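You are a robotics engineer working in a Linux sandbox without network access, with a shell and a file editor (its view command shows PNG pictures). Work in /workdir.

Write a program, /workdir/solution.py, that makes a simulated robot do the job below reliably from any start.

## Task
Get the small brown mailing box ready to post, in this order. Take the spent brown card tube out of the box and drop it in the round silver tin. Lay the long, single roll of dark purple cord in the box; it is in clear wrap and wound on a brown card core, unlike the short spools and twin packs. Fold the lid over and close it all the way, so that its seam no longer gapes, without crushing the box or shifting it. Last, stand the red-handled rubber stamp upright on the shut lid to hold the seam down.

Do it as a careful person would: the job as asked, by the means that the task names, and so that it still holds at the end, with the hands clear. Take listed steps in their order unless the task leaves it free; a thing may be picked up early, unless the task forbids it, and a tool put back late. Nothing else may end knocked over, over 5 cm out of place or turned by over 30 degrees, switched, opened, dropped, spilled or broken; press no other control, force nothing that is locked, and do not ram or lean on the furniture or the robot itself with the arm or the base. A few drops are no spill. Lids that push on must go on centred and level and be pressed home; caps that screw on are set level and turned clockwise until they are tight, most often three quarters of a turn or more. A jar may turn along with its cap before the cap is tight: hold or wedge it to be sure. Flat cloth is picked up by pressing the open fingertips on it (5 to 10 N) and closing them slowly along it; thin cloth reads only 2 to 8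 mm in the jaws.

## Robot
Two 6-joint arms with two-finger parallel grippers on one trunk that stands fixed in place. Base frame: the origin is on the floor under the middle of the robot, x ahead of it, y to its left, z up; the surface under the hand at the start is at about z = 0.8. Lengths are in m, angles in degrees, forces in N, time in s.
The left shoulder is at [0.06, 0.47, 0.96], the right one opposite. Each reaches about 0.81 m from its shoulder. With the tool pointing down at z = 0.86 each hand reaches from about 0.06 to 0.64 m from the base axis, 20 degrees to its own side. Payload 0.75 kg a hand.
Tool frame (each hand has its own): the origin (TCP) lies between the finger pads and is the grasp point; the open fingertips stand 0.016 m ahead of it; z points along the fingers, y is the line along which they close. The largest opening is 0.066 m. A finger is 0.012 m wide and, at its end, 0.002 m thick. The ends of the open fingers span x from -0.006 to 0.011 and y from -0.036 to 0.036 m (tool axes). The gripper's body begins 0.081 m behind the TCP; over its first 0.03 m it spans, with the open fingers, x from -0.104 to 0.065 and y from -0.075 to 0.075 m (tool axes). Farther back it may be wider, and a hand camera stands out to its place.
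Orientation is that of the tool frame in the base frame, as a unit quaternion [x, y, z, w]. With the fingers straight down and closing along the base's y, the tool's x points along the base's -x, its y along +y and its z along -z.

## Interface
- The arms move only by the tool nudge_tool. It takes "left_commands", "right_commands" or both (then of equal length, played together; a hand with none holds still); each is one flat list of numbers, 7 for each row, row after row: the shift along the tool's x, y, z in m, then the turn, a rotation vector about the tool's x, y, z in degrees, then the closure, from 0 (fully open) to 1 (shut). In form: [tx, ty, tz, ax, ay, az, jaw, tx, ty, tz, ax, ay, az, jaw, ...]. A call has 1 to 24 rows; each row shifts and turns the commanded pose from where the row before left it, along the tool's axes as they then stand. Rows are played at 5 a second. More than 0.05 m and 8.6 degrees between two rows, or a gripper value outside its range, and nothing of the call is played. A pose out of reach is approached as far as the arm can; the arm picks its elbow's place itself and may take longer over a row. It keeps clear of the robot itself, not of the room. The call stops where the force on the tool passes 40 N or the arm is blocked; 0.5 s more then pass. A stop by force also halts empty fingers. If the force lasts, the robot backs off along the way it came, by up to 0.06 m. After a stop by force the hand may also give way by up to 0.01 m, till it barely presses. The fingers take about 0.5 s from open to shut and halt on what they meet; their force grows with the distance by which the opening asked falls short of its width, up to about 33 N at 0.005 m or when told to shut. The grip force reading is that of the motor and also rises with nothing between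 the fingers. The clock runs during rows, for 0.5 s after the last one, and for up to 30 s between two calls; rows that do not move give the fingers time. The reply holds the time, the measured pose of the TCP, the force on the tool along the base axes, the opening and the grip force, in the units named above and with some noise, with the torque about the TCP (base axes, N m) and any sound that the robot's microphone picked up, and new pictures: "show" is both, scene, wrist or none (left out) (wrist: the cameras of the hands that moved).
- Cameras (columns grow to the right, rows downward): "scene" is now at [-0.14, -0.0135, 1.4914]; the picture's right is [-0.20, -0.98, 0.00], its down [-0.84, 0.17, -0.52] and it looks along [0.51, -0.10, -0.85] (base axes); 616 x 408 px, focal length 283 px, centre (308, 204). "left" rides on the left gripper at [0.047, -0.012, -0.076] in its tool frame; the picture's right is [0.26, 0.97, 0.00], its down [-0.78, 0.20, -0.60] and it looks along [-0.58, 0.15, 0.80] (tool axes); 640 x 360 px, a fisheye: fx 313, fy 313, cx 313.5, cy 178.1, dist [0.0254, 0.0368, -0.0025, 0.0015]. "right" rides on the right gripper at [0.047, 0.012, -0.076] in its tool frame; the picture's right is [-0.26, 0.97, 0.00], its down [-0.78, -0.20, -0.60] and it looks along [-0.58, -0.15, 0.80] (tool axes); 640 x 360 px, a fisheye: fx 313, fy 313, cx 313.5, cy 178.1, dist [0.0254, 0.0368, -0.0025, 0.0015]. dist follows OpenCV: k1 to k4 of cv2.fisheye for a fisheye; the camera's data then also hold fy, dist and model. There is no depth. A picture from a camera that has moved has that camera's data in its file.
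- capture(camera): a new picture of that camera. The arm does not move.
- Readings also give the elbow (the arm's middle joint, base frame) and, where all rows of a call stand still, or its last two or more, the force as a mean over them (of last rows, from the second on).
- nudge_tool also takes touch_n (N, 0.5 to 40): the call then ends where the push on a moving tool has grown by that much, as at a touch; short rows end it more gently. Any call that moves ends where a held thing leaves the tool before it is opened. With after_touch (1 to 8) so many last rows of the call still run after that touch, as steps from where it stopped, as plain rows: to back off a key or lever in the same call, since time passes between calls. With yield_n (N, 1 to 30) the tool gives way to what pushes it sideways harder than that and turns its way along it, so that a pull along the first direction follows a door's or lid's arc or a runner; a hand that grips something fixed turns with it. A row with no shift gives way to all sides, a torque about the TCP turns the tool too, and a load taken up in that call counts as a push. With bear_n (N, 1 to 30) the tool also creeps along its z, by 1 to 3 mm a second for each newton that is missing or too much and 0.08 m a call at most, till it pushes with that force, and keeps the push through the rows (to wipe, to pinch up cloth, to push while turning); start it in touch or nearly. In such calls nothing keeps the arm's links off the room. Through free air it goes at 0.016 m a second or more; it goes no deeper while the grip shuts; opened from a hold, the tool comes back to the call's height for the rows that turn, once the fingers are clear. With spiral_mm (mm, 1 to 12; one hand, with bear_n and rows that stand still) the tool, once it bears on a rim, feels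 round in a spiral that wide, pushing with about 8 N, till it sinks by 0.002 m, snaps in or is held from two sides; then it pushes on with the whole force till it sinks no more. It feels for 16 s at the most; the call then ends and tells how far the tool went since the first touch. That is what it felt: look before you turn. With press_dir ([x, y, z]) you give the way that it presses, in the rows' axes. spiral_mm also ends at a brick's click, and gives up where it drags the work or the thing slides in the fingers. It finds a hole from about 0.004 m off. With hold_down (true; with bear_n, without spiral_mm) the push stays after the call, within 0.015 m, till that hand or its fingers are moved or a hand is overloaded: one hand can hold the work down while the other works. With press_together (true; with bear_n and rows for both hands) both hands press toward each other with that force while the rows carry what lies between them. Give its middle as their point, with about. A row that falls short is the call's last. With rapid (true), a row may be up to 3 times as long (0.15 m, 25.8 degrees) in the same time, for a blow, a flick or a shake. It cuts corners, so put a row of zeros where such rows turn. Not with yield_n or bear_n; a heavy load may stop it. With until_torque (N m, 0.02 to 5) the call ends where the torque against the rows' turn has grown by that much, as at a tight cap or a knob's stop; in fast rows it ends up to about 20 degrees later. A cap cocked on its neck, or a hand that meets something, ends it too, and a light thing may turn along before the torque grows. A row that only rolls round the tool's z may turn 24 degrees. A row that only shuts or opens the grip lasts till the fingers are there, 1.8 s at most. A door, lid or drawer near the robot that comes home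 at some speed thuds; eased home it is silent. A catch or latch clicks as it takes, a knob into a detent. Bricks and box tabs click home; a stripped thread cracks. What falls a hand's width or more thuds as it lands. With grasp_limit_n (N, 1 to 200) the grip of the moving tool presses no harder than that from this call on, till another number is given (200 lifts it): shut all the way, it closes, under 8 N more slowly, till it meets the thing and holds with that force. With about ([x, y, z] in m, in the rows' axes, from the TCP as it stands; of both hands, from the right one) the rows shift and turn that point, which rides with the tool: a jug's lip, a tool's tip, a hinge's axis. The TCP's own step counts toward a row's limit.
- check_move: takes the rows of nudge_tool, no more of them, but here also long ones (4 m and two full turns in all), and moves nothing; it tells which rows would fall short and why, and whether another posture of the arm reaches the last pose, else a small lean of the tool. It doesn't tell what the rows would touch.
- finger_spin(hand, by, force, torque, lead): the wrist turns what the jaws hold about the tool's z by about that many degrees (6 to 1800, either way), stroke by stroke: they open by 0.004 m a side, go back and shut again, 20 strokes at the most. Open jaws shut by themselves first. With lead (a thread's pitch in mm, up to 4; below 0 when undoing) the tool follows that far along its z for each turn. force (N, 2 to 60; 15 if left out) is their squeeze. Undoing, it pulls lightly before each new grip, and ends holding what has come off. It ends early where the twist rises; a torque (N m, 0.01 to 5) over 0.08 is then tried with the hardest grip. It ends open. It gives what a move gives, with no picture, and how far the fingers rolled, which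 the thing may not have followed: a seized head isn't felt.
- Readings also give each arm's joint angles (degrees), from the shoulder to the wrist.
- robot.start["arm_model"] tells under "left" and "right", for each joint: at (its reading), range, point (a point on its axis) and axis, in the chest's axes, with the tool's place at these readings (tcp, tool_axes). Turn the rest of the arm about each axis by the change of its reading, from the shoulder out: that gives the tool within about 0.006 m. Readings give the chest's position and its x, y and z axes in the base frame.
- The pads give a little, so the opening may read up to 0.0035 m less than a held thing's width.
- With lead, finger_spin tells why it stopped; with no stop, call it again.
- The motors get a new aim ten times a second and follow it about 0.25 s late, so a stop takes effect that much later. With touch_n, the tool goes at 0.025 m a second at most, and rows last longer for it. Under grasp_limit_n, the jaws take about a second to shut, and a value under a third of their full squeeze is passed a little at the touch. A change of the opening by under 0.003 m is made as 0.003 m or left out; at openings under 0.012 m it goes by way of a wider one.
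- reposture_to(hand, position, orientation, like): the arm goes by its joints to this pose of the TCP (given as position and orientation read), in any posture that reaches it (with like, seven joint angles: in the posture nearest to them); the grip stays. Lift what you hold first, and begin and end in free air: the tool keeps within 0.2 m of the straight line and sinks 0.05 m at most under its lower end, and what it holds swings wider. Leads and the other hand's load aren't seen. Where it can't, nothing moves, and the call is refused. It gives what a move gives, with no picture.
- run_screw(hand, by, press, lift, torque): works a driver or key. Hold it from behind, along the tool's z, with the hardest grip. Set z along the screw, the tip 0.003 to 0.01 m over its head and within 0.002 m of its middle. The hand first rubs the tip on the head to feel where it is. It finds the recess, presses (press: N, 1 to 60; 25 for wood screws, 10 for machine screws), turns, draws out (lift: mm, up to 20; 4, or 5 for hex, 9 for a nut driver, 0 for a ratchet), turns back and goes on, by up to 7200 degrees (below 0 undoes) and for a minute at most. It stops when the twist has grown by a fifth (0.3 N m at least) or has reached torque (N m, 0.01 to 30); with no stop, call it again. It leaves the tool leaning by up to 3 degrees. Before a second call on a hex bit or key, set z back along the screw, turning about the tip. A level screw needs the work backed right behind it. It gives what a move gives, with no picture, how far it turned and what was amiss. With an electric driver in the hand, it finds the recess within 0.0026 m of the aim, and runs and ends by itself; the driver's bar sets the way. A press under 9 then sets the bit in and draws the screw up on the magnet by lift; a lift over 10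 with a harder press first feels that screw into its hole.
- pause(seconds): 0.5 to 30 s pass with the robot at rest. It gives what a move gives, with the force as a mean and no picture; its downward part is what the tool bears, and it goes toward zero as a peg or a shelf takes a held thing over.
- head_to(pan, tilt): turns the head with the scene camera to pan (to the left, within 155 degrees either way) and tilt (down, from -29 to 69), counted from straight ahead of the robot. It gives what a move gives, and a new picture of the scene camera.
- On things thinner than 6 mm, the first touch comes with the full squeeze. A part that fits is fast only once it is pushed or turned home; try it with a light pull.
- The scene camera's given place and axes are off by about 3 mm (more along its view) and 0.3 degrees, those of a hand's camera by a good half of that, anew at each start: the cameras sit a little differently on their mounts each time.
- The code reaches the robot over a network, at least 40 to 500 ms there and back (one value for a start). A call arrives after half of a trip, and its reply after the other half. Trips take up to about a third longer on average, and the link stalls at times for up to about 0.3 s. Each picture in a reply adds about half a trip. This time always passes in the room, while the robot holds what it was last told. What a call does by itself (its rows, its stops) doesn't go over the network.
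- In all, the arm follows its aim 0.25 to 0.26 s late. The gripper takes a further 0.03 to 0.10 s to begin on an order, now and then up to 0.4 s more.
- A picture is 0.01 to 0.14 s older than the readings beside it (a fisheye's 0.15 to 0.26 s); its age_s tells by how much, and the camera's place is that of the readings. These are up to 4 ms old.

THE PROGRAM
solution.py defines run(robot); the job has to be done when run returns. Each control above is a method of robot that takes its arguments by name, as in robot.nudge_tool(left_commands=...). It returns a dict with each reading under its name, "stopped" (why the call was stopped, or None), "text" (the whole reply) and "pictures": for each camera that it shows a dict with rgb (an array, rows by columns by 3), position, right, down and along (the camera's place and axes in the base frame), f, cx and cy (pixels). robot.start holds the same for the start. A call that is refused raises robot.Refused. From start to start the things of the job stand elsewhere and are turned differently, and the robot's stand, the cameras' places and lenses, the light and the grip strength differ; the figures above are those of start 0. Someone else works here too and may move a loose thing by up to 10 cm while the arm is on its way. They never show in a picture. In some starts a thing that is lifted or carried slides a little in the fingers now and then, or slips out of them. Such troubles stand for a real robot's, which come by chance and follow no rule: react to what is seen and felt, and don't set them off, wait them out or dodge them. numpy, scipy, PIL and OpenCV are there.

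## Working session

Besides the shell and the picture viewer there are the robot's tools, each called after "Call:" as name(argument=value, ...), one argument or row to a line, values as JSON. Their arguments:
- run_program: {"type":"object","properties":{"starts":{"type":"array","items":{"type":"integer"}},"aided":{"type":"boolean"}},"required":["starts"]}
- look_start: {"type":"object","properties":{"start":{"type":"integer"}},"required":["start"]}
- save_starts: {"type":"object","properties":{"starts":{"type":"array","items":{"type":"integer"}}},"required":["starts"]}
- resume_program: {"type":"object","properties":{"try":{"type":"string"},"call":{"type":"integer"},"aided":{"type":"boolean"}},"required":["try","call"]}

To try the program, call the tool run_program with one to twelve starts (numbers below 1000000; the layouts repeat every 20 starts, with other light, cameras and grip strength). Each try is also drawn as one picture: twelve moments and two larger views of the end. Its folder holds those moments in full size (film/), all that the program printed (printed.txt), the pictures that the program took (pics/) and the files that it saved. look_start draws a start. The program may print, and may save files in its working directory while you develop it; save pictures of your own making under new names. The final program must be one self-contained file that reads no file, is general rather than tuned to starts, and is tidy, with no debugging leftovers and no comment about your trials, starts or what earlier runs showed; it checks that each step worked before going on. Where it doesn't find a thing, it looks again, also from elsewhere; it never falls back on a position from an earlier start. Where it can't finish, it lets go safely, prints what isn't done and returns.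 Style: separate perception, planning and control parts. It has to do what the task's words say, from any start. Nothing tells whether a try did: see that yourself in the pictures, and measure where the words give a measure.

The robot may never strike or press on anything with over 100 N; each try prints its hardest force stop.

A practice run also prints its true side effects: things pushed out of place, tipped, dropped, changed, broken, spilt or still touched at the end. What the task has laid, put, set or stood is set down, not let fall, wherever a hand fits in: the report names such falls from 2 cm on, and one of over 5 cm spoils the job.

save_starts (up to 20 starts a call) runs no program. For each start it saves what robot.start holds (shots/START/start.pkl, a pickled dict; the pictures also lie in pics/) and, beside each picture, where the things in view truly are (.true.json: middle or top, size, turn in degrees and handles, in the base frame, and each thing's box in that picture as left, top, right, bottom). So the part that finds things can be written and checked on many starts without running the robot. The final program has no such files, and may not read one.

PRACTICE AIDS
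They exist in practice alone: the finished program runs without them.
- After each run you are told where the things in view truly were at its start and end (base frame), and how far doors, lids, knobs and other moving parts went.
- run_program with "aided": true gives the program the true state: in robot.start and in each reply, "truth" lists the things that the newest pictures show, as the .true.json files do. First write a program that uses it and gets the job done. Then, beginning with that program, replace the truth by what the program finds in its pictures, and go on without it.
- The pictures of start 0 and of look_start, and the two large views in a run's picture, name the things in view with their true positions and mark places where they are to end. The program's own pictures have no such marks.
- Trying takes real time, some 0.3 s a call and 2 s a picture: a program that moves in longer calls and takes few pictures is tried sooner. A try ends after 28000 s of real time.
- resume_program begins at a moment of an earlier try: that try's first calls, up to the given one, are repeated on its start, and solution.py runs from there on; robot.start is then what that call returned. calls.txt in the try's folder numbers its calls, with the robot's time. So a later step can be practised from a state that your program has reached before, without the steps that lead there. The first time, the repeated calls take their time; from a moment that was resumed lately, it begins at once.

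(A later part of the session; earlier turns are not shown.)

```bash
cat /tmp/bash_jobs.1000/c06f301ea8e0/stdout | tail -50; cat /tmp/bash_jobs.1000/c06f301ea8e0/stderr | tail; cat /tmp/bash_jobs.1000/c06f301ea8e0/rc; kill -- -$(cat /tmp/bash_jobs.1000/c06f301ea8e0/pid); cd /workdir; wc -l src/*.py dev/*.py
```

```text
   103 src/00_head.py
   227 src/10_things.py
   246 src/20_see.py
    96 src/30_find.py
   286 src/40_plan.py
   114 src/50_control.py
   317 src/60_job.py
    16 dev/an2.py
    27 dev/an3.py
    57 dev/base.py
    28 dev/common.py
    81 dev/ctl0.py
   116 dev/efit.py
    17 dev/exp1.py
    42 dev/exp2.py
    27 dev/exp3.py
    40 dev/exp4.py
    63 dev/exp5.py
    22 dev/exp6.py
    27 dev/exp7.py
    16 dev/exp8.py
    11 dev/f1.py
    16 dev/f2.py
     8 dev/f3.py
    23 dev/f4.py
    11 dev/f5.py
    12 dev/f6.py
     7 dev/f7.py
    14 dev/f8.py
    21 dev/fing.py
    26 dev/kin.py
     4 dev/lib.py
     8 dev/ls.py
    18 dev/mont.py
    16 dev/p1.py
     8 dev/r1.py
    20 dev/r2.py
    14 dev/r3.py
    29 dev/rec.py
    29 dev/shape.py
    12 dev/t1.py
    43 dev/t2.py
    47 dev/t3.py
    14 dev/tab.py
    42 dev/trace.py
    47 dev/truecam.py
    15 dev/truestart.py
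    14 dev/truth.py
    42 dev/v.py
  2539 totalcat: /tmp/bash_jobs.1000/c06f301ea8e0/rc: No such file or directory
```

```bash
cd /workdir; cat src/00_head.py src/10_things.py src/20_see.py
```

```text
"""Pack a mailing box: card tube into the tin, cord roll into the box, lid shut, stamp on top.

Perception fits the outlines of the things' shapes to the pictures, which also gives the error
of each hand's pose readings. Planning picks poses and routes that are in reach and clear of the
things. Control plays them on the soft arms. The job ties these together and checks every step.
Lengths are in metres and angles in degrees; a pose is a pair (position, rotation matrix).
"""
import copy
import functools
import itertools
from collections import namedtuple

import cv2
import numpy as np
from scipy.optimize import least_squares
from scipy.spatial.transform import Rotation

# ======================================================================== geometry

TABLE = 0.8
WORK_AREA = np.array([[0.17, -0.55], [0.6, 0.55]])
UP = np.array([0.0, 0.0, 1.0])


def rotation(vector):
    return cv2.Rodrigues(np.radians(vector, dtype=float))[0]


def turn(axes, angles):
    """Turns about the named axes, each as the turns before it have left it."""
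    return functools.reduce(np.matmul, [rotation([angle * (axis == name) for name in "XYZ"])
                                        for axis, angle in zip(axes, angles)])


def rotation_vector(matrix):
    return Rotation.from_matrix(matrix).as_rotvec(degrees=True)


def unit(vectors):
    return vectors / (np.linalg.norm(vectors, axis=-1, keepdims=True) + 1e-12)


def swing(start, end):
    """The least rotation that takes one direction to another, or an array of such."""
    angle = np.arccos((start * end).sum(-1, keepdims=True).clip(-1, 1))
    return Rotation.from_rotvec(unit(np.cross(start, end)) * angle).as_matrix()


def degrees_between(axes, other):
    return np.linalg.norm(rotation_vector(axes.T @ other))


def attitude(yaw, lean=0.0, side=0.0):
    """Tool axes with the fingers down, then tipped ahead by lean and to the left by side."""
    return turn("ZYX", [yaw, -lean, side]) @ np.diag([-1.0, 1.0, -1.0])


def moved(pose, shift):
    return pose[0] + shift, pose[1]


def placed(pose, points):
    return pose[0] + np.asarray(points) @ pose[1].T


def inverse(pose):
    return -pose[0] @ pose[1], pose[1].T


def chained(outer, inner):
    """The pose of what has the inner pose in the frame of the outer one."""
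    return placed(outer, inner[0]), outer[1] @ inner[1]


def between(start, end, step, degrees):
    """Poses on the straight way to end, at most step and degrees apart; start is left out."""
    shift, twist = end[0] - start[0], rotation_vector(start[1].T @ end[1])
    count = int(max(1, np.ceil(np.linalg.norm(shift) / step), np.ceil(np.linalg.norm(twist) / degrees)))
    return [(start[0] + shift * k / count, start[1] @ rotation(twist * k / count)) for k in range(1, count + 1)]


def cuboid(xs, ys, zs):
    return np.array(list(itertools.product(xs, ys, zs)), float)


def edge_points(corners, count):
    """Points on the lines between all pairs of corners."""
    return np.concatenate([np.linspace(a, b, count) for a, b in itertools.combinations(corners, 2)])


def grid(reach, step):
    """Offsets on a square grid, up to reach from its middle."""
    line = np.arange(-(reach // step), reach // step + 1) * step
    points = np.stack(np.meshgrid(line, line), -1).reshape(-1, 2)
    return points[np.linalg.norm(points, axis=1) <= reach + step / 2]


def lathe(profile, count=32):
    """Points of a body of revolution about z, from (radius, height) pairs."""
    angles = np.linspace(0, 2 * np.pi, count, endpoint=False)
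    return np.array([[r * np.cos(a), r * np.sin(a), z] for r, z in profile for a in angles])


# ======================================================================== the things

# A tone is a weighted sum of the logarithms of red, green and blue. It is higher inside a part
# than around it, by about 1 across a clear edge, whatever the exposure and the colour cast.
KRAFT = np.array([0.6, 0.0, -1.0]) / 0.3
DEEP_BROWN = np.array([0.75, 0.0, -1.0]) / 0.3
RED = np.array([1.0, -1.0, 0.0]) / 0.7
DARK = np.array([-1.0, -1.0, -1.0]) / 2.0
DARK_PURPLE = np.array([-0.72, -0.72, 0.65]) / 0.45
BLUE = np.array([0.0, -1.0, 1.0]) / 0.33
MAGENTA = np.array([1.0, -2.0, 1.0]) / 0.33
STEEL = np.array([-1.0, 0.0, 0.85]) / 0.25
SHADE = np.array([-1.0, -1.0, -1.0]) / 0.7

# A convex part: its corner points, its tone, and the thing's other parts that hide its outline.
# A flat one shows only from the side that it faces.
Part = namedtuple("Part", "points tone hidden_by faces", defaults=((), None))
# A cuboid between two opposite corners, which are given in the frame of its pose.
Block = namedtuple("Block", "pose low high")


def lying(height, yaws, spin=0.0, dip=0.0):
    """Stances with the thing's z level or dipping, one for each yaw."""
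    return [(height, turn("ZYZ", [yaw, 90 + dip, spin])) for yaw in yaws]


class Thing:
    """A known shape. Its state is its position and a rotation vector that is added to its axes;
    spread tells how far off each of these numbers may be."""

    NAME, PARTS = "", ()
    STANCES = ()          # the ways in which it can rest: the height of its origin, and its axes
    STEP = 0.004          # the spacing of the places at which it is looked for
    HUES = ()             # tones that its first part must show against what lies around it
    GRAIN = 0.0           # finer detail than this only disturbs the fit of its outline

    def __init__(self, position=np.zeros(3), axes=np.eye(3)):
        self.state, self.axes = np.r_[position, 0.0, 0.0, 0.0], axes
        self.spread = np.zeros(6)

    def at(self, position, axes):
        """A copy in another pose."""
        other = copy.deepcopy(self)
        other.state[:6], other.axes = np.r_[position, 0.0, 0.0, 0.0], axes
        return other

    def pose(self, state=None):
        state = self.state if state is None else state
        return state[:3].copy(), rotation(state[3:6]) @ self.axes

    def corners(self, state=None):
        pose = self.pose(state)
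        return [placed(pose, part.points) for part in self.PARTS]

    def middle(self):
        corners = np.concatenate(self.corners())
        return (corners.min(0) + corners.max(0)) / 2

    def blocks(self):
        """Blocks that hold all of the thing's matter."""
        return [Block(self.pose(), part.points.min(0), part.points.max(0)) for part in self.PARTS
                if part.faces is None]


class Box(Thing):
    """Its x runs from the hinge to the seam; the lid's angle is a seventh number of its state."""

    NAME, STEP = "mailing box", 0.008
    DEPTH, WIDTH, HEIGHT, FLOOR, WALL = 0.104, 0.14, 0.042, 0.004, 0.003
    HINGE = np.array([-DEPTH / 2, 0.0, HEIGHT + 0.001])
    PARTS = (Part(cuboid((-DEPTH / 2, DEPTH / 2), (-WIDTH / 2, WIDTH / 2), (0, HEIGHT)), KRAFT, (1, 2)),
             Part(cuboid((0, 0.1075), (-WIDTH / 2, WIDTH / 2), (-0.001, 0.001)), KRAFT, (0, 2)),
             Part(cuboid((0.1055, 0.1075), (-0.059, 0.059), (-0.02, 0)), KRAFT, (0, 1)))
    STANCES = [(0.0, turn("Z", [yaw])) for yaw in range(-84, 85, 12)]

    def __init__(self, position=np.zeros(3), axes=np.eye(3), angle=110.0):
        super().__init__(position, axes)
        self.state, self.spread = np.r_[self.state, angle], np.zeros(7)

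    @property
    def angle(self):
        return self.state[6]

    def opened(self, angle):
        return Box(*self.pose(), angle)

    def lid(self, state=None):
        """The lid's frame: at the hinge, x along the lid and z out of its top."""
        state = self.state if state is None else state
        return chained(self.pose(state), (self.HINGE, rotation([0, -state[6], 0])))

    def corners(self, state=None):
        frames = self.pose(state), self.lid(state), self.lid(state)
        return [placed(frame, part.points) for frame, part in zip(frames, self.PARTS)]

    def middle(self):
        return placed(self.pose(), UP * self.HEIGHT / 2)

    def inset(self, points):
        """How far inside the walls the points lie, seen from above."""
        local = abs(placed(inverse(self.pose()), points))
        return np.minimum(self.DEPTH / 2 - local[..., 0], self.WIDTH / 2 - local[..., 1]) - self.WALL

    def blocks(self):
        x, y, z, wall = self.DEPTH / 2, self.WIDTH / 2, self.HEIGHT, self.WALL
        walls = [((-x, -y, 0), (wall - x, y, z)), ((x - wall, -y, 0), (x, y, z)),
                 ((-x, -y, 0), (x, wall - y, z)), ((-x, y - wall, 0), (x, y, z))]
        return ([Block(self.pose(), *ends) for ends in walls]
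                + [Block(self.lid(), part.points.min(0), part.points.max(0)) for part in self.PARTS[1:]])


class Tin(Thing):
    NAME, RADIUS, HEIGHT, FLOOR = "tin", 0.036, 0.05, 0.004
    PARTS = (Part(lathe([(RADIUS - 0.001, HEIGHT)]), STEEL),
             Part(lathe([(RADIUS, 0), (RADIUS, HEIGHT)]), SHADE))
    STANCES = [(0.0, np.eye(3))]

    def inset(self, points):
        return self.RADIUS - 0.002 - np.linalg.norm(points[..., :2] - self.state[:2], axis=-1)

    def blocks(self):
        return [Block((self.state[:3], turn("Z", [angle])), (self.RADIUS - 0.002, -0.01, 0),
                      (self.RADIUS, 0.01, self.HEIGHT)) for angle in range(0, 360, 30)]


class Portable(Thing):
    """A thing that is round about its z where the fingers take it."""

    OPENING = 0.066       # of the fingers as they come to it
    SQUEEZE = 0.0         # in newtons
    WIDTH = 0.0           # what the opening reads with it in the fingers
    WIDTHS = (0.0, 0.0)   # and the least and the most that it may read
    SKEW = 4.0            # how far the fingers may have to turn it as they close

    def handle(self):
        """Where to take it, in its own frame."""
        return np.zeros(3)

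    def stops(self):
        """Stances in which it may be put down on the way: its first one, and its present one turned round."""
        position, axes = self.pose()
        height = position[2] - np.concatenate(self.corners())[:, 2].min()
        return self.STANCES[:1] + [(height, turn("Z", [yaw]) @ axes) for yaw in (0, 70, -70) if abs(axes[2, 2]) < 0.5]


class Tube(Portable):
    NAME, RADIUS, LENGTH = "card tube", 0.0115, 0.042
    PARTS = (Part(lathe([(RADIUS, -LENGTH / 2), (RADIUS, LENGTH / 2)]), DEEP_BROWN),
             Part(lathe([(RADIUS - 0.002, LENGTH / 2)]), SHADE, faces=UP),
             Part(lathe([(RADIUS - 0.002, -LENGTH / 2)]), SHADE, faces=-UP))
    STANCES = [(LENGTH / 2, np.eye(3))] + lying(RADIUS, range(0, 180, 20))
    OPENING, SQUEEZE, WIDTH, WIDTHS = 0.038, 6.0, 0.023, (0.012, 0.03)

    @property
    def SKEW(self):
        return 4.0 + 21.0 * abs(self.pose()[1][2, 2])

    def handle(self):
        return UP * 0.012 * self.pose()[1][2, 2]


class Roll(Portable):
    NAME, RADIUS, LENGTH, GRAIN = "roll of cord", 0.0152, 0.086, 0.0014
    PARTS = (Part(lathe([(0.011, -LENGTH / 2), (RADIUS, -0.037), (RADIUS, 0.037), (0.011, LENGTH / 2)]),
                  DARK_PURPLE),)
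    HUES = (BLUE, MAGENTA)
    STANCES = lying(RADIUS, range(0, 180, 12))
    WRAP = np.array([0.018, 0.018, 0.054])
    SQUEEZE, WIDTH, WIDTHS = 12.0, 0.04, (0.02, 0.052)

    def blocks(self):
        return [Block(self.pose(), -self.WRAP, self.WRAP)]


class Stamp(Portable):
    NAME = "stamp"
    PARTS = (Part(lathe([(0.0065, 0.0395), (0.0136, 0.062), (0.0137, 0.065), (0.0101, 0.0764), (0.004, 0.078)]),
                  RED, (1,)),
             Part(lathe([(0.0087, 0.024), (0.0085, 0.03), (0.0065, 0.0395)]), RED, (0,)),
             Part(cuboid((-0.0145, 0.0145), (-0.03, 0.03), (0.002, 0.0235)), DARK, (0, 1)))
    HUES = (RED * 1.5,)
    STANCES = ([(0.0, turn("Z", [yaw])) for yaw in range(0, 180, 15)]
               + lying(0.0145, range(0, 360, 15)) + lying(0.032, range(0, 360, 15), 90, 12))
    SQUEEZE, WIDTH, WIDTHS = 20.0, 0.026, (0.008, 0.033)

    def handle(self):
        return UP * 0.063


class Bench(dict):
    """The things, each under its class, as they were last seen."""

    # The top, which a fingertip may come close to, and the back of the bench with its stock.
    FIXTURES = [Block((np.zeros(3), np.eye(3)), (-1, -1, 0), (1, 1, TABLE - 0.008)),
                Block((np.zeros(3), np.eye(3)), (0.565, -1, TABLE + 0.06), (1, 1, TABLE + 0.22))]

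    def others(self, *kinds):
        return [thing for kind, thing in self.items() if kind not in kinds]

    def blocks(self, *left_out):
        return self.FIXTURES + [block for thing in self.others(*left_out) for block in thing.blocks()]

    def holder(self, point):
        """The kind of container that the point is in or over, if any."""
        return next((kind for kind in (Tin, Box) if self[kind].inset(point) > -0.005), None)

    def admits(self, thing):
        """Whether the thing could be where it is without passing through a wall."""
        for container in self.others(type(thing), Tube, Roll, Stamp):
            points = np.concatenate(thing.corners())
            insets = container.inset(points[points[:, 2] < TABLE + container.HEIGHT - 0.005])
            if len(insets) and insets.min() < -0.005 and insets.max() > 0.004:
                return False
        return True

    def floor(self, points, kind):
        """The height at which a thing of that kind would come to rest under each point."""
        heights = np.full(np.shape(points)[:-1], TABLE)
        if issubclass(kind, Portable):
            if Box in self:
                top = Box.FLOOR if self[Box].angle > 30 else Box.HEIGHT + 0.002
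                heights = np.where(self[Box].inset(points) > 0, TABLE + top, heights)
            if Tin in self:
                heights = np.where(self[Tin].inset(points) > 0, TABLE + Tin.FLOOR, heights)
        return heights


# ======================================================================== perception

BLADE = np.array([[x, y, z] for x, thick, z in ((-0.002, 0.002, 0.017), (0.007, 0.002, 0.017),
                                                (-0.012, 0.022, -0.06), (0.023, 0.022, -0.04)) for y in (0, thick)])
ROOT = cuboid((-0.006, 0.028), (0, 0.023), (-0.08, -0.046))


def finger_points(width):
    """Points all over each convex piece of the two fingers, in the tool frame."""
    return [(edge_points(corners, 5) + [0, width / 2, 0]) * [1, sign, 1]
            for corners in (BLADE, ROOT) for sign in (1, -1)]


def screened(eye, points, blocks):
    """Whether one of the blocks stands between the eye and each point."""
    hidden = np.zeros(len(points), bool)
    for pose, low, high in blocks:
        start, rays = placed(inverse(pose), eye), (points - eye) @ pose[1] + 1e-12
        near, far = (low - start) / rays, (high - start) / rays
        enter, leave = np.minimum(near, far).max(1), np.maximum(near, far).min(1)
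        hidden |= (0 < enter) & (enter < leave) & (enter < 0.98)
    return hidden


class View:
    """A picture, its camera, and the blocks that hide things in it.

    error (a rotation vector and a shift) has to be added to the camera's given pose; spread
    tells how far off each of its numbers may be.
    """

    def __init__(self, picture):
        self.colour = cv2.GaussianBlur(picture["rgb"].astype(np.float32), (0, 0), 0.7)
        self.logs = np.log(self.colour + 8)
        self.axes = Rotation.from_matrix(np.array([picture[k] for k in ("right", "down", "along")]).T).as_matrix()
        self.position = np.array(picture["position"], float)
        self.focal, self.centre = picture["f"], np.array([picture["cx"], picture["cy"]]) - 0.5
        self.fisheye = picture.get("dist")
        self.error, self.spread, self.screens = np.zeros(6), np.zeros(6), []
        self.open = np.zeros(self.logs.shape[:2], np.uint8)
        self.open[3:-3, 3:-3] = 1

    def camera(self, error=None):
        error = self.error if error is None else error
        return self.position + error[3:], rotation(error[:3]) @ self.axes

    def project(self, points, error=None):
        position, axes = self.camera(error)
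        local = (points - position) @ axes
        if self.fisheye is None:
            return self.centre + self.focal * local[..., :2] / np.maximum(local[..., 2:], 1e-3)
        radius = np.linalg.norm(local[..., :2], axis=-1, keepdims=True) + 1e-12
        angle = np.arctan2(radius, local[..., 2:])
        bend = 1 + sum(k * np.minimum(angle, 1.5) ** (2 * i + 2) for i, k in enumerate(self.fisheye))
        return self.centre + self.focal * angle * bend * local[..., :2] / radius

    def suited_to(self, thing, others=()):
        """A copy that is no finer than the thing's grain, and in which the others hide what is behind them."""
        view = copy.copy(self)
        view.screens = [block for other in others for block in other.blocks()]
        scale = np.linalg.norm(thing.middle() - self.camera()[0]) / max(self.focal * thing.GRAIN, 1e-9)
        if scale < 1:
            colour, unhidden = (cv2.resize(image.astype(np.float32), None, None, scale, scale, cv2.INTER_AREA)
                                for image in (self.colour, self.open))
            view.colour, view.open = cv2.GaussianBlur(colour, (0, 0), 0.7), np.uint8(unhidden > 0.99)
            view.logs = np.log(view.colour + 8)
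            view.focal, view.centre = self.focal * scale, (self.centre + 0.5) * scale - 0.5
        return view

    def pixels_per_metre(self, point):
        return self.focal / np.linalg.norm(point - self.camera()[0])

    def hull(self, points):
        return cv2.convexHull(np.round(self.project(points)).clip(-5000, 5000).astype(np.int32))

    def hide(self, points, margin):
        """Leave out the part of the picture that a convex body covers."""
        cv2.fillConvexPoly(self.open, self.hull(points), 0)
        cv2.polylines(self.open, [self.hull(points)], True, 0, 2 * margin)

    @staticmethod
    def sample(image, pixels):
        """The image's values at an array of pixel places."""
        count = pixels.size // 2
        rows = np.resize(pixels.astype(np.float32), (count // 256 + 1, 256, 2))
        values = cv2.remap(image, rows, None, cv2.INTER_LINEAR, borderMode=cv2.BORDER_REPLICATE)
        return values.reshape(-1, *image.shape[2:])[:count].reshape(pixels.shape[:-1] + image.shape[2:])

    def sees(self, pixels):
        return self.sample(self.open, pixels) > 0


class HandView(View):
    """A picture of a hand's camera; its error is what has to be added to the six joint readings."""

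    def __init__(self, picture, kinematics, reading, offsets, width):
        super().__init__(picture)
        self.picture, self.kinematics, self.joints = picture, kinematics, kinematics.joints(reading)
        self.mount = chained(inverse(reading), (self.position, self.axes))
        self.error = offsets.copy()
        for points in finger_points(width):
            self.hide(placed(self.tool(), points), 9)

    def tool(self, error=None):
        return self.kinematics.pose(self.joints + (self.error if error is None else error))

    def camera(self, error=None):
        return chained(self.tool(error), self.mount)

    def from_tool(self):
        """The same picture, with the tool's frame in place of the base frame."""
        view = View(self.picture)
        (view.position, view.axes), view.open = self.mount, self.open
        return view


class Outline:
    """Points along a thing's outline in a view, each tied to two corners of its shape."""

    def __init__(self, view, thing, spacing=3.0):
        self.thing = thing
        eye, axes = view.camera()
        corners = thing.corners()
        ahead = unit(unit(np.concatenate(corners) - eye).mean(0))
        across = unit(np.cross(ahead, axes[:, 1]))
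        frame = np.array([across, np.cross(ahead, across), ahead]).T

        def flatten(points):
            local = (points - eye) @ frame
            return (local[:, :2] / np.maximum(local[:, 2:], 1e-3) * view.focal).astype(np.float32)

        flats = [flatten(points) for points in corners]
        hulls = [cv2.convexHull(flat, returnPoints=False).ravel() for flat in flats]
        pieces, offset = [], 0
        for index, (part, points, hull) in enumerate(zip(thing.PARTS, corners, hulls)):
            a, b = hull, np.roll(hull, -1)
            pixels = view.project(points).clip(-1000, 2000)
            ends = np.r_[0, np.cumsum(np.linalg.norm(pixels[b] - pixels[a], axis=1) + 1e-6)]
            count = int(ends[-1] / spacing) + 3
            places = (np.arange(count) + 0.5) * ends[-1] / count
            edge = np.searchsorted(ends, places) - 1
            a, b, along = a[edge], b[edge], (places - ends[edge]) / np.diff(ends)[edge]
            outward = unit(flats[index][b] - flats[index][a])[:, ::-1] * [1, -1]
            flat = flatten(points[a] + along[:, None] * (points[b] - points[a])) + 2 * outward
            shown = np.full(count, part.faces is None or thing.pose()[1] @ part.faces @ ahead < -0.25)
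            for other in part.hidden_by:
                ring = flats[other][hulls[other]]
                shown &= [cv2.pointPolygonTest(ring, point, False) < 0 for point in flat.tolist()]
            pieces.append((offset + a[shown], offset + b[shown], along[shown, None], np.full(shown.sum(), index)))
            offset += len(points)
        self.first, self.second, self.share, self.parts = map(np.concatenate, zip(*pieces))
        self.tones = np.array([part.tone for part in thing.PARTS], np.float32)[self.parts]
        points = self.points()
        self.pixels, self.clear = view.project(points), ~screened(eye, points, view.screens)
        self.normals = unit(view.project(self.points(slide=0.01)) - self.pixels)[:, ::-1] * [1, -1]

    def points(self, state=None, slide=0.0):
        corners = np.concatenate(self.thing.corners(state))
        return corners[self.first] + (self.share + slide) * (corners[self.second] - corners[self.first])

    def scores(self, view, shifts, gap):
        """The mean fall of the tone across the outline, for each shift of it in the picture."""
        pixels = self.pixels + shifts[:, None]
        inner, outer = pixels - gap * self.normals, pixels + gap * self.normals
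        falls = np.einsum("snc,nc->sn", view.sample(view.logs, inner) - view.sample(view.logs, outer), self.tones)
        return (np.clip(falls, -0.3, 1) * (view.sees(inner) & view.sees(outer) & self.clear)).mean(1)

    def find_edges(self, view, reach):
        """For each point: how far out along its normal the picture has the edge, and how clearly."""
        offsets = np.arange(-reach - 3, reach + 3.01, 0.5)
        pixels = self.pixels[:, None] + offsets[:, None] * self.normals[:, None]
        tone = np.einsum("nkc,nc->nk", view.sample(view.logs, pixels), self.tones)
        shown = view.sees(pixels) & self.clear[:, None]
        falls = ((tone[:, :-6] - tone[:, 6:]) * (shown[:, :-6] & shown[:, 6:]))[:, 3:-3]
        best = (np.sqrt(falls.clip(0)) * np.exp(-0.5 * (offsets[6:-6] / (reach + 1)) ** 2)).argmax(1)
        rows = np.arange(len(best))[:, None]
        colour = view.sample(view.colour, pixels)[rows, best[:, None] + np.arange(2, 11)]
        slopes = np.einsum("nkc,nc->nk", np.diff(colour, axis=1), colour[:, -1] - colour[:, 0]).clip(0) ** 2
        middle = (slopes * np.arange(-1.75, 2, 0.5)).sum(1) / (slopes.sum(1) + 1e-9)
        return offsets[best + 6] + middle, falls[rows[:, 0], best].clip(0, 1)


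def softened(gaps, softness):
    """Residuals whose squares add up to the Cauchy loss, so that stray edges count for little."""
    return np.sign(gaps) * softness * np.sqrt(np.log1p((gaps / softness) ** 2))


class Fit:
    """Moves a thing and a view's camera, each within its spread, till outline and picture agree."""

    def __init__(self, view, thing):
        self.view, self.thing = view, thing
        self.priors = np.r_[view.error, thing.state]

    def adjust(self, outline, targets, weights, softness):
        spreads = np.r_[self.view.spread, self.thing.spread]
        free = spreads > 0

        def unpack(numbers):
            values = self.priors.copy()
            values[free] += numbers * spreads[free]
            return values[:6], values[6:]

        def misfit(numbers):
            error, state = unpack(numbers)
            gaps = ((self.view.project(outline.points(state), error) - targets) * outline.normals).sum(1)
            return np.r_[weights * softened(gaps, softness), numbers]

        now = (np.r_[self.view.error, self.thing.state] - self.priors)[free] / spreads[free]
        self.view.error, self.thing.state = unpack(least_squares(misfit, now, max_nfev=12).x)

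    def slide(self, reach):
        """Slide the whole outline, by up to reach at the thing, to where the picture shows it best."""
        outline = Outline(self.view, self.thing, 5.0)
        reach *= self.view.pixels_per_metre(self.thing.middle())
        step = max(1.0, reach / 12)
        shifts = grid(reach, step)
        targets = outline.pixels + shifts[outline.scores(self.view, shifts, 1 + step).argmax()]
        self.adjust(outline, targets, 0.3 * self.view.sees(targets), 10.0)

    def refine(self):
        """Pull the outline to the edges within an ever smaller reach; returns its support."""
        widest = np.clip(0.007 * self.view.pixels_per_metre(self.thing.middle()), 3, 10)
        for reach in np.round(np.geomspace(widest, 2, 5)):
            outline = Outline(self.view, self.thing)
            offsets, clearness = outline.find_edges(self.view, reach)
            weights = 2.5 * clearness * (clearness > 0.15) / np.sqrt(max(clearness.sum(), 20) / 20)
            self.adjust(outline, outline.pixels + offsets[:, None] * outline.normals, weights, reach / 4)
        return support(self.view, self.thing)


def support(view, thing, needed=0.35):
    """The share of the visible outline that has an edge, with no part outweighing the others.

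    At least the needed share of the outline counts as visible.
    """
    outline = Outline(view, thing)
    shown = view.sees(outline.pixels) & outline.clear
    slack = np.clip(0.0008 * view.pixels_per_metre(thing.middle()), 1.5, 3)
    offsets, clearness = outline.find_edges(view, int(slack) + 1)
    counts = np.bincount(outline.parts)[outline.parts]
    weights = np.minimum(1, 0.25 * len(counts) / counts)
    met = (clearness > 0.25) & (abs(offsets) < slack) & shown
    return weights @ met / max(weights @ shown, needed * weights.sum())
```

```bash
cd /workdir; cat src/30_find.py src/40_plan.py
```

```text
# How sure the sighting is (from 0 to 1), the thing as seen, and the view's error that goes with it.
Sighting = namedtuple("Sighting", "rating thing error")


def likeness(view, thing):
    """How well, from 0 to 1, the thing's hues show within its outline and stay within it."""
    if not thing.HUES:
        return 1.0
    outside = np.ones_like(view.open)
    cv2.fillConvexPoly(outside, view.hull(np.concatenate(thing.corners())), 0)
    gaps = cv2.distanceTransform(outside, cv2.DIST_L2, 3) / view.pixels_per_metre(thing.middle())
    inner, outer = (view.logs[zone & (view.open > 0)] for zone in (gaps < 0.001, (0.003 < gaps) & (gaps < 0.022)))
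    if min(len(inner), len(outer)) < 10:
        return 0.0
    around = np.median(outer[outer.sum(1) >= np.median(outer.sum(1))], axis=0)
    inner, outer = (((logs - around) @ np.transpose(thing.HUES)).min(1).clip(0, 1) for logs in (inner, outer))
    kept, spilt = (inner > 0.75).sum(), (outer > 0.75).sum()
    return np.percentile(inner, 85) * kept / (kept + 2 * spilt + 1)


def likely_poses(view, thing, places):
    """Yield the thing in distinct poses, on the places and in its stances, the best scoring first."""
    eye, axes = view.camera()
    places = places[(unit(places - eye) @ axes[:, 2] > 0.5) & view.sees(view.project(places + 0.015 * UP))]
    size = 0.22 * (eye[2] - TABLE)
    cells = np.unique(np.round(places / [size, size, 0.01]), axis=0, return_inverse=True)[1].ravel()
    rated = []
    for group in (places[cells == cell] for cell in np.unique(cells)):
        middle = group.mean(0)
        step = thing.STEP * view.pixels_per_metre(middle)
        for height, axes in thing.STANCES:
            trial = thing.at(middle + height * UP, axes)
            shifts = view.project(trial.middle() + group - middle) - view.project(trial.middle())
            scores = Outline(view, trial, 2 * step).scores(view, shifts, 0.7 + 0.8 * step)
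            rated.append((scores.max(), trial.at(group[scores.argmax()] + height * UP, axes)))
    best = []
    for _, trial in sorted(rated, key=lambda rating: -rating[0]):
        if all(np.linalg.norm(trial.middle() - other.middle()) > 0.015
               or abs(trial.axes[:, 2] @ other.axes[:, 2]) < 0.7 for other in best):
            best.append(trial)
            yield trial


def best_sighting(sightings):
    return max(sightings, key=lambda sighting: sighting.rating, default=Sighting(0.0, None, None))


def find(view, bench, kind, centre, reach):
    """Search the view for a thing of that kind up to reach from centre."""
    thing = bench.get(kind) or kind(centre)
    view = view.suited_to(thing, bench.others(kind))
    places = np.insert(grid(reach, kind.STEP) + centre[:2], 2, TABLE, axis=1)
    places = places[(WORK_AREA[0] < places[:, :2]).all(1) & (places[:, :2] < WORK_AREA[1]).all(1)]
    places[:, 2] = bench.floor(places, kind)
    error, sightings = view.error, []
    for trial in list(itertools.islice(filter(bench.admits, likely_poses(view, thing, places)), 6)):
        view.error = error
        trial.spread = np.array([0.01, 0.01, 0.0005, 0.5, 0.5, 15, 10])[:len(trial.state)]
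        rating = Fit(view, trial).refine() * likeness(view, trial) * bench.admits(trial)
        rating *= min(1, support(view, trial, 0.8) + 0.4)
        surprise = np.linalg.norm(trial.middle()[:2] - centre[:2]) + 0.15 * abs(trial.axes[2, 2] - thing.axes[2, 2])
        sightings.append(Sighting(rating - 0.3 * surprise, trial, view.error))
    return best_sighting(sightings)


def align(view, bench, kind, reach, rolls=(0,)):
    """Find the hand's error from a thing that is taken to be in its place.

    The thing may seem to lie up to reach off, and the hand may be rolled by any of rolls.
    """
    view = view.suited_to(bench[kind], bench.others(kind))
    error, sightings = view.error, []
    for roll in rolls:
        view.error, trial = error, copy.deepcopy(bench[kind])
        trial.spread = np.array([0.001, 0.001, 0, 0, 0, 2, 3])[:len(trial.state)]
        fit = Fit(view, trial)
        view.error = error + np.eye(6)[5] * roll
        fit.slide(reach)
        sightings.append(Sighting(fit.refine(), trial, view.error))
    return best_sighting(sightings)


def find_in_hand(view, load):
    """Fit the load, whose pose is given in the tool frame, to its hand's view."""
    view, sightings = view.from_tool().suited_to(load), []
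    for pitch, shift in itertools.product((0, -15, 15, -35, 35), (0, -0.015, 0.015)):
        trial = load.at(*chained((np.array([shift, 0, 0]), rotation([0, pitch, 0])), load.pose()))
        trial.spread = np.array([0.008, 0.002, 0.004, 2, 6, 4])
        fit = Fit(view, trial)
        fit.slide(0.006)
        rating = fit.refine() * likeness(view, trial)
        surprise = degrees_between(trial.pose()[1], load.pose()[1]) / 300
        sightings.append(Sighting(rating - surprise - 4 * np.linalg.norm(trial.middle() - load.middle()), trial, None))
    return best_sighting(sightings)


# ======================================================================== planning

HOVER = 0.04          # how far back from a grasp the hand takes its last look
HEADROOM = 0.018      # how far over a rim a load hangs before it is lowered
RELEASE = 0.012       # how much the fingers open to let go
TIP = np.array([0.003, 0.0, 0.018])
EYE, GAZE = np.array([0.047, 0.0, -0.076]), np.array([-0.434, 0.0, 0.901])
BODY = np.concatenate([edge_points(cuboid((-0.028, 0.028), (-0.075, 0.075), (-0.111, -0.081)), 9),
                       edge_points(cuboid((-0.104, 0), (-0.028, 0.028), (-0.111, -0.081)), 6),
                       edge_points(cuboid((0.028, 0.065), (-0.034, 0.034), (-0.111, -0.07)), 4),
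                       lathe([(0.045, -z) for z in np.arange(0.12, 0.26, 0.02)], 12)])

# The attitudes of the tool that are tried, and what each costs for leaning oddly.
ANGLES = cuboid(range(-180, 180, 15), range(-54, 67, 8), range(-24, 25, 8))
ATTITUDES = np.array([attitude(*angles) for angles in ANGLES])
ODDNESS = abs(ANGLES[:, 1] - 18) / 16 + abs(ANGLES[:, 2]) / 7

# Where a thing is to go: the spot under its middle, the ways that its z may point (None for any),
# the heights from which it may be let go, the rim to pass over, and the thing that the spot is in or on.
Goal = namedtuple("Goal", "spot ways drops rim landmark")
Transfer = namedtuple("Transfer", "cost arm grasp release goal")


class Kinematics:
    """An arm as waist, shoulder, elbow and a wrist whose three axes meet."""

    FLANGE = np.array([[0.0, 0.0, 1.0], [0.0, 1.0, 0.0], [-1.0, 0.0, 0.0]])
    LOW, HIGH = np.array([-150, -150, 28, -120, 12, -160]), np.array([150, -14, 150, 120, 118, 160])

    def __init__(self, start, side):
        model = start["arm_model"][side]
        shoulder, elbow, wrist = np.array(model["point"])[[1, 3, 5]]
        self.shoulder = shoulder + start["chest position"]
        self.upper, self.fore = np.linalg.norm(elbow - shoulder), np.linalg.norm(wrist - elbow)
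        self.hand = np.linalg.norm(model["tcp"] - wrist)

    def joints(self, pose):
        """The joint angles for a pose, or for arrays of positions and axes."""
        a, b = self.upper, self.fore
        x, y, z = (pose[0] - self.hand * pose[1][..., 2] - self.shoulder).T
        far = np.sqrt(x * x + y * y + z * z).clip(0.05, a + b - 0.001)
        waist = np.arctan2(y, x)
        rise = np.arctan2(z, np.hypot(x, y)) + np.arccos((a * a + far * far - b * b) / (2 * a * far))
        bend = np.arccos((far * far - a * a - b * b) / (2 * a * b))
        fore = Rotation.from_euler("ZY", np.transpose([waist, bend - rise])).inv().as_matrix()
        wrist = np.moveaxis(fore @ pose[1] @ self.FLANGE.T, (-2, -1), (0, 1))
        return np.degrees([waist, -rise, bend, np.arctan2(wrist[1, 0], -wrist[2, 0]),
                           np.arccos(wrist[0, 0].clip(-1, 1)), np.arctan2(wrist[0, 1], wrist[0, 2])]).T

    def pose(self, joints):
        upper = turn("ZY", joints[:2])
        fore = upper @ rotation([0, joints[2], 0])
        axes = fore @ turn("XYX", joints[3:]) @ self.FLANGE
        return self.shoulder + self.upper * upper[:, 0] + self.fore * fore[:, 0] + self.hand * axes[:, 2], axes

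    def strain(self, *poses):
        """What the worst of the poses costs for a twisted wrist and for joints near the end of their range."""
        joints = np.array([self.joints(pose) for pose in poses])
        room = np.minimum(joints - self.LOW, self.HIGH - joints).min(-1)
        cost = 0.7 * (12 - room).clip(0) + abs(joints[..., 3]) / 40 + abs(joints[..., 5]) / 90
        return np.where(room < 0, np.inf, cost).max(0)

    def sweep(self, start, end, step):
        """Poses on the way that the joints take from start to end, each kept in its range."""
        first, last = self.joints(start), self.joints(end).clip(self.LOW, self.HIGH)
        count = max(len(between(start, end, step, 7)), int(abs(last - first).max() / 6))
        return [self.pose(joints) for joints in np.linspace(first, last, count + 1)[1:]]


def hand_points(width, load=None):
    """Points all over the hand and over its load, in the tool frame."""
    blocks = load.blocks() if load else []
    return np.concatenate([*finger_points(width), BODY]
                          + [placed(pose, edge_points(cuboid(*zip(low, high)), 5)) for pose, low, high in blocks])


def clearance(pose, points, blocks):
    """The least distance of the tool's points from the blocks."""
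    least = np.inf
    for frame, low, high in blocks:
        local = placed(chained(inverse(frame), pose), points)
        beyond = np.maximum(low - local, local - high)
        least = min(least, (np.linalg.norm(beyond.clip(0), axis=1) + beyond.max(1).clip(None, 0)).min())
    return least


def risk(poses, points, blocks, margin=0.011):
    """What it costs that the tool comes nearer to the blocks than the margin."""
    gap = np.inf
    for pose in poses:
        gap = min(gap, clearance(pose, points, blocks))
        if gap < 0.001:
            return np.inf
    return 16 * max(0, 1 - gap / margin) ** 1.5


def ranked(costs, surcharge, bound, count=1):
    """The cheapest options under the bound as (total cost, index); the slow surcharge is asked sparingly."""
    best = []
    for index in np.argsort(costs):
        if costs[index] >= (best[-1][0] if len(best) == count else bound):
            break
        total = costs[index] + surcharge(index)
        if total < bound:
            best = sorted(best + [(total, index)])[:count]
    return best


def route(kinematics, start, goal, points, blocks, step, margin=0.025):
    """The direct or else the lowest way to the goal that keeps the margin, or else the clearest."""
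    ends = [(pose[0], clearance(pose, points, blocks) - 0.003) for pose in (start, goal)]

    def shortfall(pose):
        wanted = min(margin, *(gap + 0.3 * np.linalg.norm(pose[0] - position) for position, gap in ends))
        return wanted - clearance(pose, points, blocks)

    def way(height, step):
        up, over = (kinematics.sweep(pose, moved(pose, UP * max(height - pose[0][2], 0)), 1)[-1]
                    for pose in (start, goal))
        return between(start, up, step, 7) + [up] + kinematics.sweep(up, over, step) + between(over, goal, step, 7)

    options = []
    for height in min(start[0][2], goal[0][2]) + np.arange(0, 0.24, 0.015):
        options.append((max(map(shortfall, way(height, 0.012))), height))
        if options[-1][0] <= 0:
            break
    return way(min(options)[1], step)


def viewpoint(arm, bench, point, tool, distance):
    """A pose, with axes near the given ones, whose camera looks at the point from that far; or None."""
    tools = np.concatenate([[tool], ATTITUDES[(ANGLES[:, 2] == 0) & (ANGLES[:, 1] > -20)]])
    positions = point - tools @ (EYE + distance * GAZE)
    turns = np.degrees(Rotation.from_matrix(tools @ tool.T).magnitude())
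    flatness = np.degrees(np.arccos(-(tools @ GAZE)[:, 2]))
    costs = arm.kinematics.strain((positions, tools)) + turns / 10 + (flatness - 46).clip(0) / 4
    points, blocks = hand_points(arm.OPEN, arm.load), bench.blocks(type(arm.load))
    screens = bench[Box].blocks() if Box in bench else []

    def surcharge(index):
        pose = positions[index], tools[index]
        return risk([pose], points, blocks, 0.03) + 15 * screened(placed(pose, EYE), point[None], screens)[0]

    return next(((positions[index], tools[index]) for _, index in ranked(costs, surcharge, 50)), None)


def lowest_tip(tools, width):
    """How far the lower fingertip is above the TCP."""
    return (tools[..., 2, :] @ cuboid((-0.002, 0.007), (-width / 2, width / 2), [0.017]).T).min(-1)


def backed(pose, distance):
    return moved(pose, -distance * pose[1][..., 2])


def in_hand(grasp, thing):
    """The thing in the tool frame, as the closing fingers will centre and turn it."""
    position, axes = chained(inverse(grasp), thing.pose())
    handle = placed((position, axes), thing.handle()) * [1, 0, 1]
    axes = swing(axes[:, 2], unit(axes[:, 2] * [1, 0, 1])) @ axes
    return thing.at(handle - axes @ thing.handle(), axes)


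def plan_grasps(arm, bench, thing, count):
    """The cheapest poses in which to close the fingers on the thing, as (cost, pose)."""
    axis, handle = thing.pose()[1][:, 2], placed(thing.pose(), thing.handle())
    tools = turn("Z", [np.degrees(np.arctan2(axis[1], axis[0])) * (abs(axis[2]) < 0.9)]) @ ATTITUDES
    square = abs(tools[:, :, 1] @ axis) < np.sin(np.radians(thing.SKEW))
    tools, oddness = np.repeat(tools[square], 3, 0), np.repeat(ODDNESS[square], 3)
    shallows = np.resize([0, 0.006, 0.011], len(tools))
    poses = handle - shallows[:, None] * tools[:, :, 2], tools
    costs = oddness + 250 * shallows + arm.kinematics.strain(poses, backed(poses, HOVER), moved(poses, 0.05 * UP))
    costs[poses[0][:, 2] + lowest_tip(tools, thing.OPENING) < bench.floor(handle, type(thing)) + 0.003] = np.inf
    points, blocks = hand_points(thing.OPENING), bench.blocks(type(thing))

    def surcharge(index):
        pose = poses[0][index], tools[index]
        return risk([pose, backed(pose, HOVER / 2), backed(pose, HOVER), moved(pose, 0.03 * UP)], points, blocks)

    return [(cost, (poses[0][index], tools[index])) for cost, index in ranked(costs, surcharge, 30, count)]


def over_rim(release, load, goal):
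    """The pose over the release in which the load hangs clear of the goal's rim."""
    bottom = placed(release, np.concatenate(load.corners()))[:, 2].min()
    return moved(release, UP * (goal.rim + HEADROOM - bottom))


def plan_release(arm, bench, load, goal, width, near=None):
    """The cheapest pose, if possible with axes near the given ones, in which to let go of the load."""
    tools, costs = ATTITUDES, ODDNESS
    if near is not None:
        tools = np.concatenate([[near], tools])
        costs = np.r_[0, costs] / 2 + np.degrees(Rotation.from_matrix(tools @ near.T).magnitude()) / 5
    if goal.ways is not None:
        axes = tools @ load.pose()[1][:, 2]
        wanted = goal.ways[(axes @ goal.ways.T).argmax(1)]
        close = (axes * wanted).sum(1) > np.cos(np.radians(10))
        tools, costs = (swing(axes, wanted) @ tools)[close], costs[close]
    corners = tools @ np.concatenate(load.corners()).T
    bottoms = np.minimum(corners[:, 2].min(1), lowest_tip(tools, width) - 0.001)
    positions = goal.spot - np.c_[(corners.min(2) + corners.max(2))[:, :2] / 2, bottoms]
    positions = np.concatenate([positions + drop * UP for drop in goal.drops])
    tools = np.concatenate([tools] * len(goal.drops))
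    rise = UP * (goal.rim + HEADROOM - goal.spot[2])
    costs = (np.concatenate([costs + (drop / 0.012) ** 2 for drop in goal.drops])
             + arm.kinematics.strain((positions, tools), (positions + rise, tools)))
    points, blocks = hand_points(width + RELEASE), bench.blocks(type(load))

    def surcharge(index):
        return risk([(positions[index] + rise * share, tools[index]) for share in (0, 0.5, 1)], points, blocks)

    return next(((cost, (positions[index], tools[index])) for cost, index in ranked(costs, surcharge, 30)),
                (np.inf, None))


def plan_transfer(arms, bench, thing, goal):
    """The cheapest way for one arm to take the thing to the goal."""
    best = Transfer(np.inf, None, None, None, goal)
    for arm in arms:
        for cost, grasp in plan_grasps(arm, bench, thing, 16):
            if cost < best.cost:
                extra, release = plan_release(arm, bench, in_hand(grasp, thing), goal, thing.WIDTH)
                if cost + extra < best.cost:
                    best = Transfer(cost + extra, arm, grasp, release, goal)
    return best


def free_spots(bench, kind, near):
    """Bare spots on the bench, apart from each other, the nearest to a point first."""
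    spots = np.insert(grid(0.3, 0.02) + [0.3, near[1]], 2, TABLE, axis=1)
    blocks = [block for thing in bench.others(kind) for block in thing.blocks()]
    column, chosen = np.outer(np.arange(0, 0.15, 0.02), UP), []
    for spot in sorted(spots[abs(spots[:, 0] - 0.35) < 0.12], key=lambda spot: np.linalg.norm(spot - near)):
        if (all(np.linalg.norm(spot - other) > 0.09 for other in chosen)
                and clearance((spot, np.eye(3)), column, blocks) > 0.07):
            chosen.append(spot)
            yield spot


def on_bench(spot, axes):
    return Goal(spot, axes[None, :, 2], (0,), TABLE, None)


def plan_move(arms, bench, thing, goal):
    """The transfer to the goal or, if that is awkward, to a stop on the bench from which it is easier."""
    best = plan_transfer(arms, bench, thing, goal)
    bound = best.cost - 6
    if bound > 12:
        for spot in itertools.islice(free_spots(bench, type(thing), thing.middle()), 4):
            for height, axes in thing.stops():
                onward = plan_transfer(arms, bench, thing.at(spot + height * UP, axes), goal)
                if onward.cost < bound:
                    first = plan_transfer(arms, bench, thing, on_bench(spot, axes))
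                    if max(first.cost, onward.cost) < bound:
                        best, bound = first, max(first.cost, onward.cost)
            if bound < 12:
                break
    return best


def plan_fold(arms, bench):
    """An arm, and the poses in which its shut fingertips push the lid over till it is nearly shut."""
    box = bench[Box]
    angles = np.linspace(box.angle + 20, 12, int(box.angle / 5) + 3)
    tips = np.array([placed(box.opened(angle).lid(), [0.088, 0, 0.001]) for angle in angles])
    level = ANGLES[:, 2] == 0
    tools, points = ATTITUDES[level], hand_points(0)
    points = points[points[:, 2] < -0.035]
    stages = [(tip, bench.blocks(Box) + box.opened(min(angle, box.angle)).blocks())
              for tip, angle in zip(tips[::3], angles[::3])]

    def surcharge(index):
        tool = tools[index]
        return max(risk([(tip - tool @ TIP, tool)], points, blocks, 0.015) for tip, blocks in stages)

    options = []
    for arm in arms:
        costs = ODDNESS[level] + arm.kinematics.strain(*((tip - tools @ TIP, tools) for tip in tips))
        options += [(cost, arm, tools[index]) for cost, index in ranked(costs, surcharge, 30)]
    if not options:
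        return None, []
    _, arm, tool = min(options, key=lambda option: option[0])
    return arm, [(tip - tool @ TIP, tool) for tip in tips]
```

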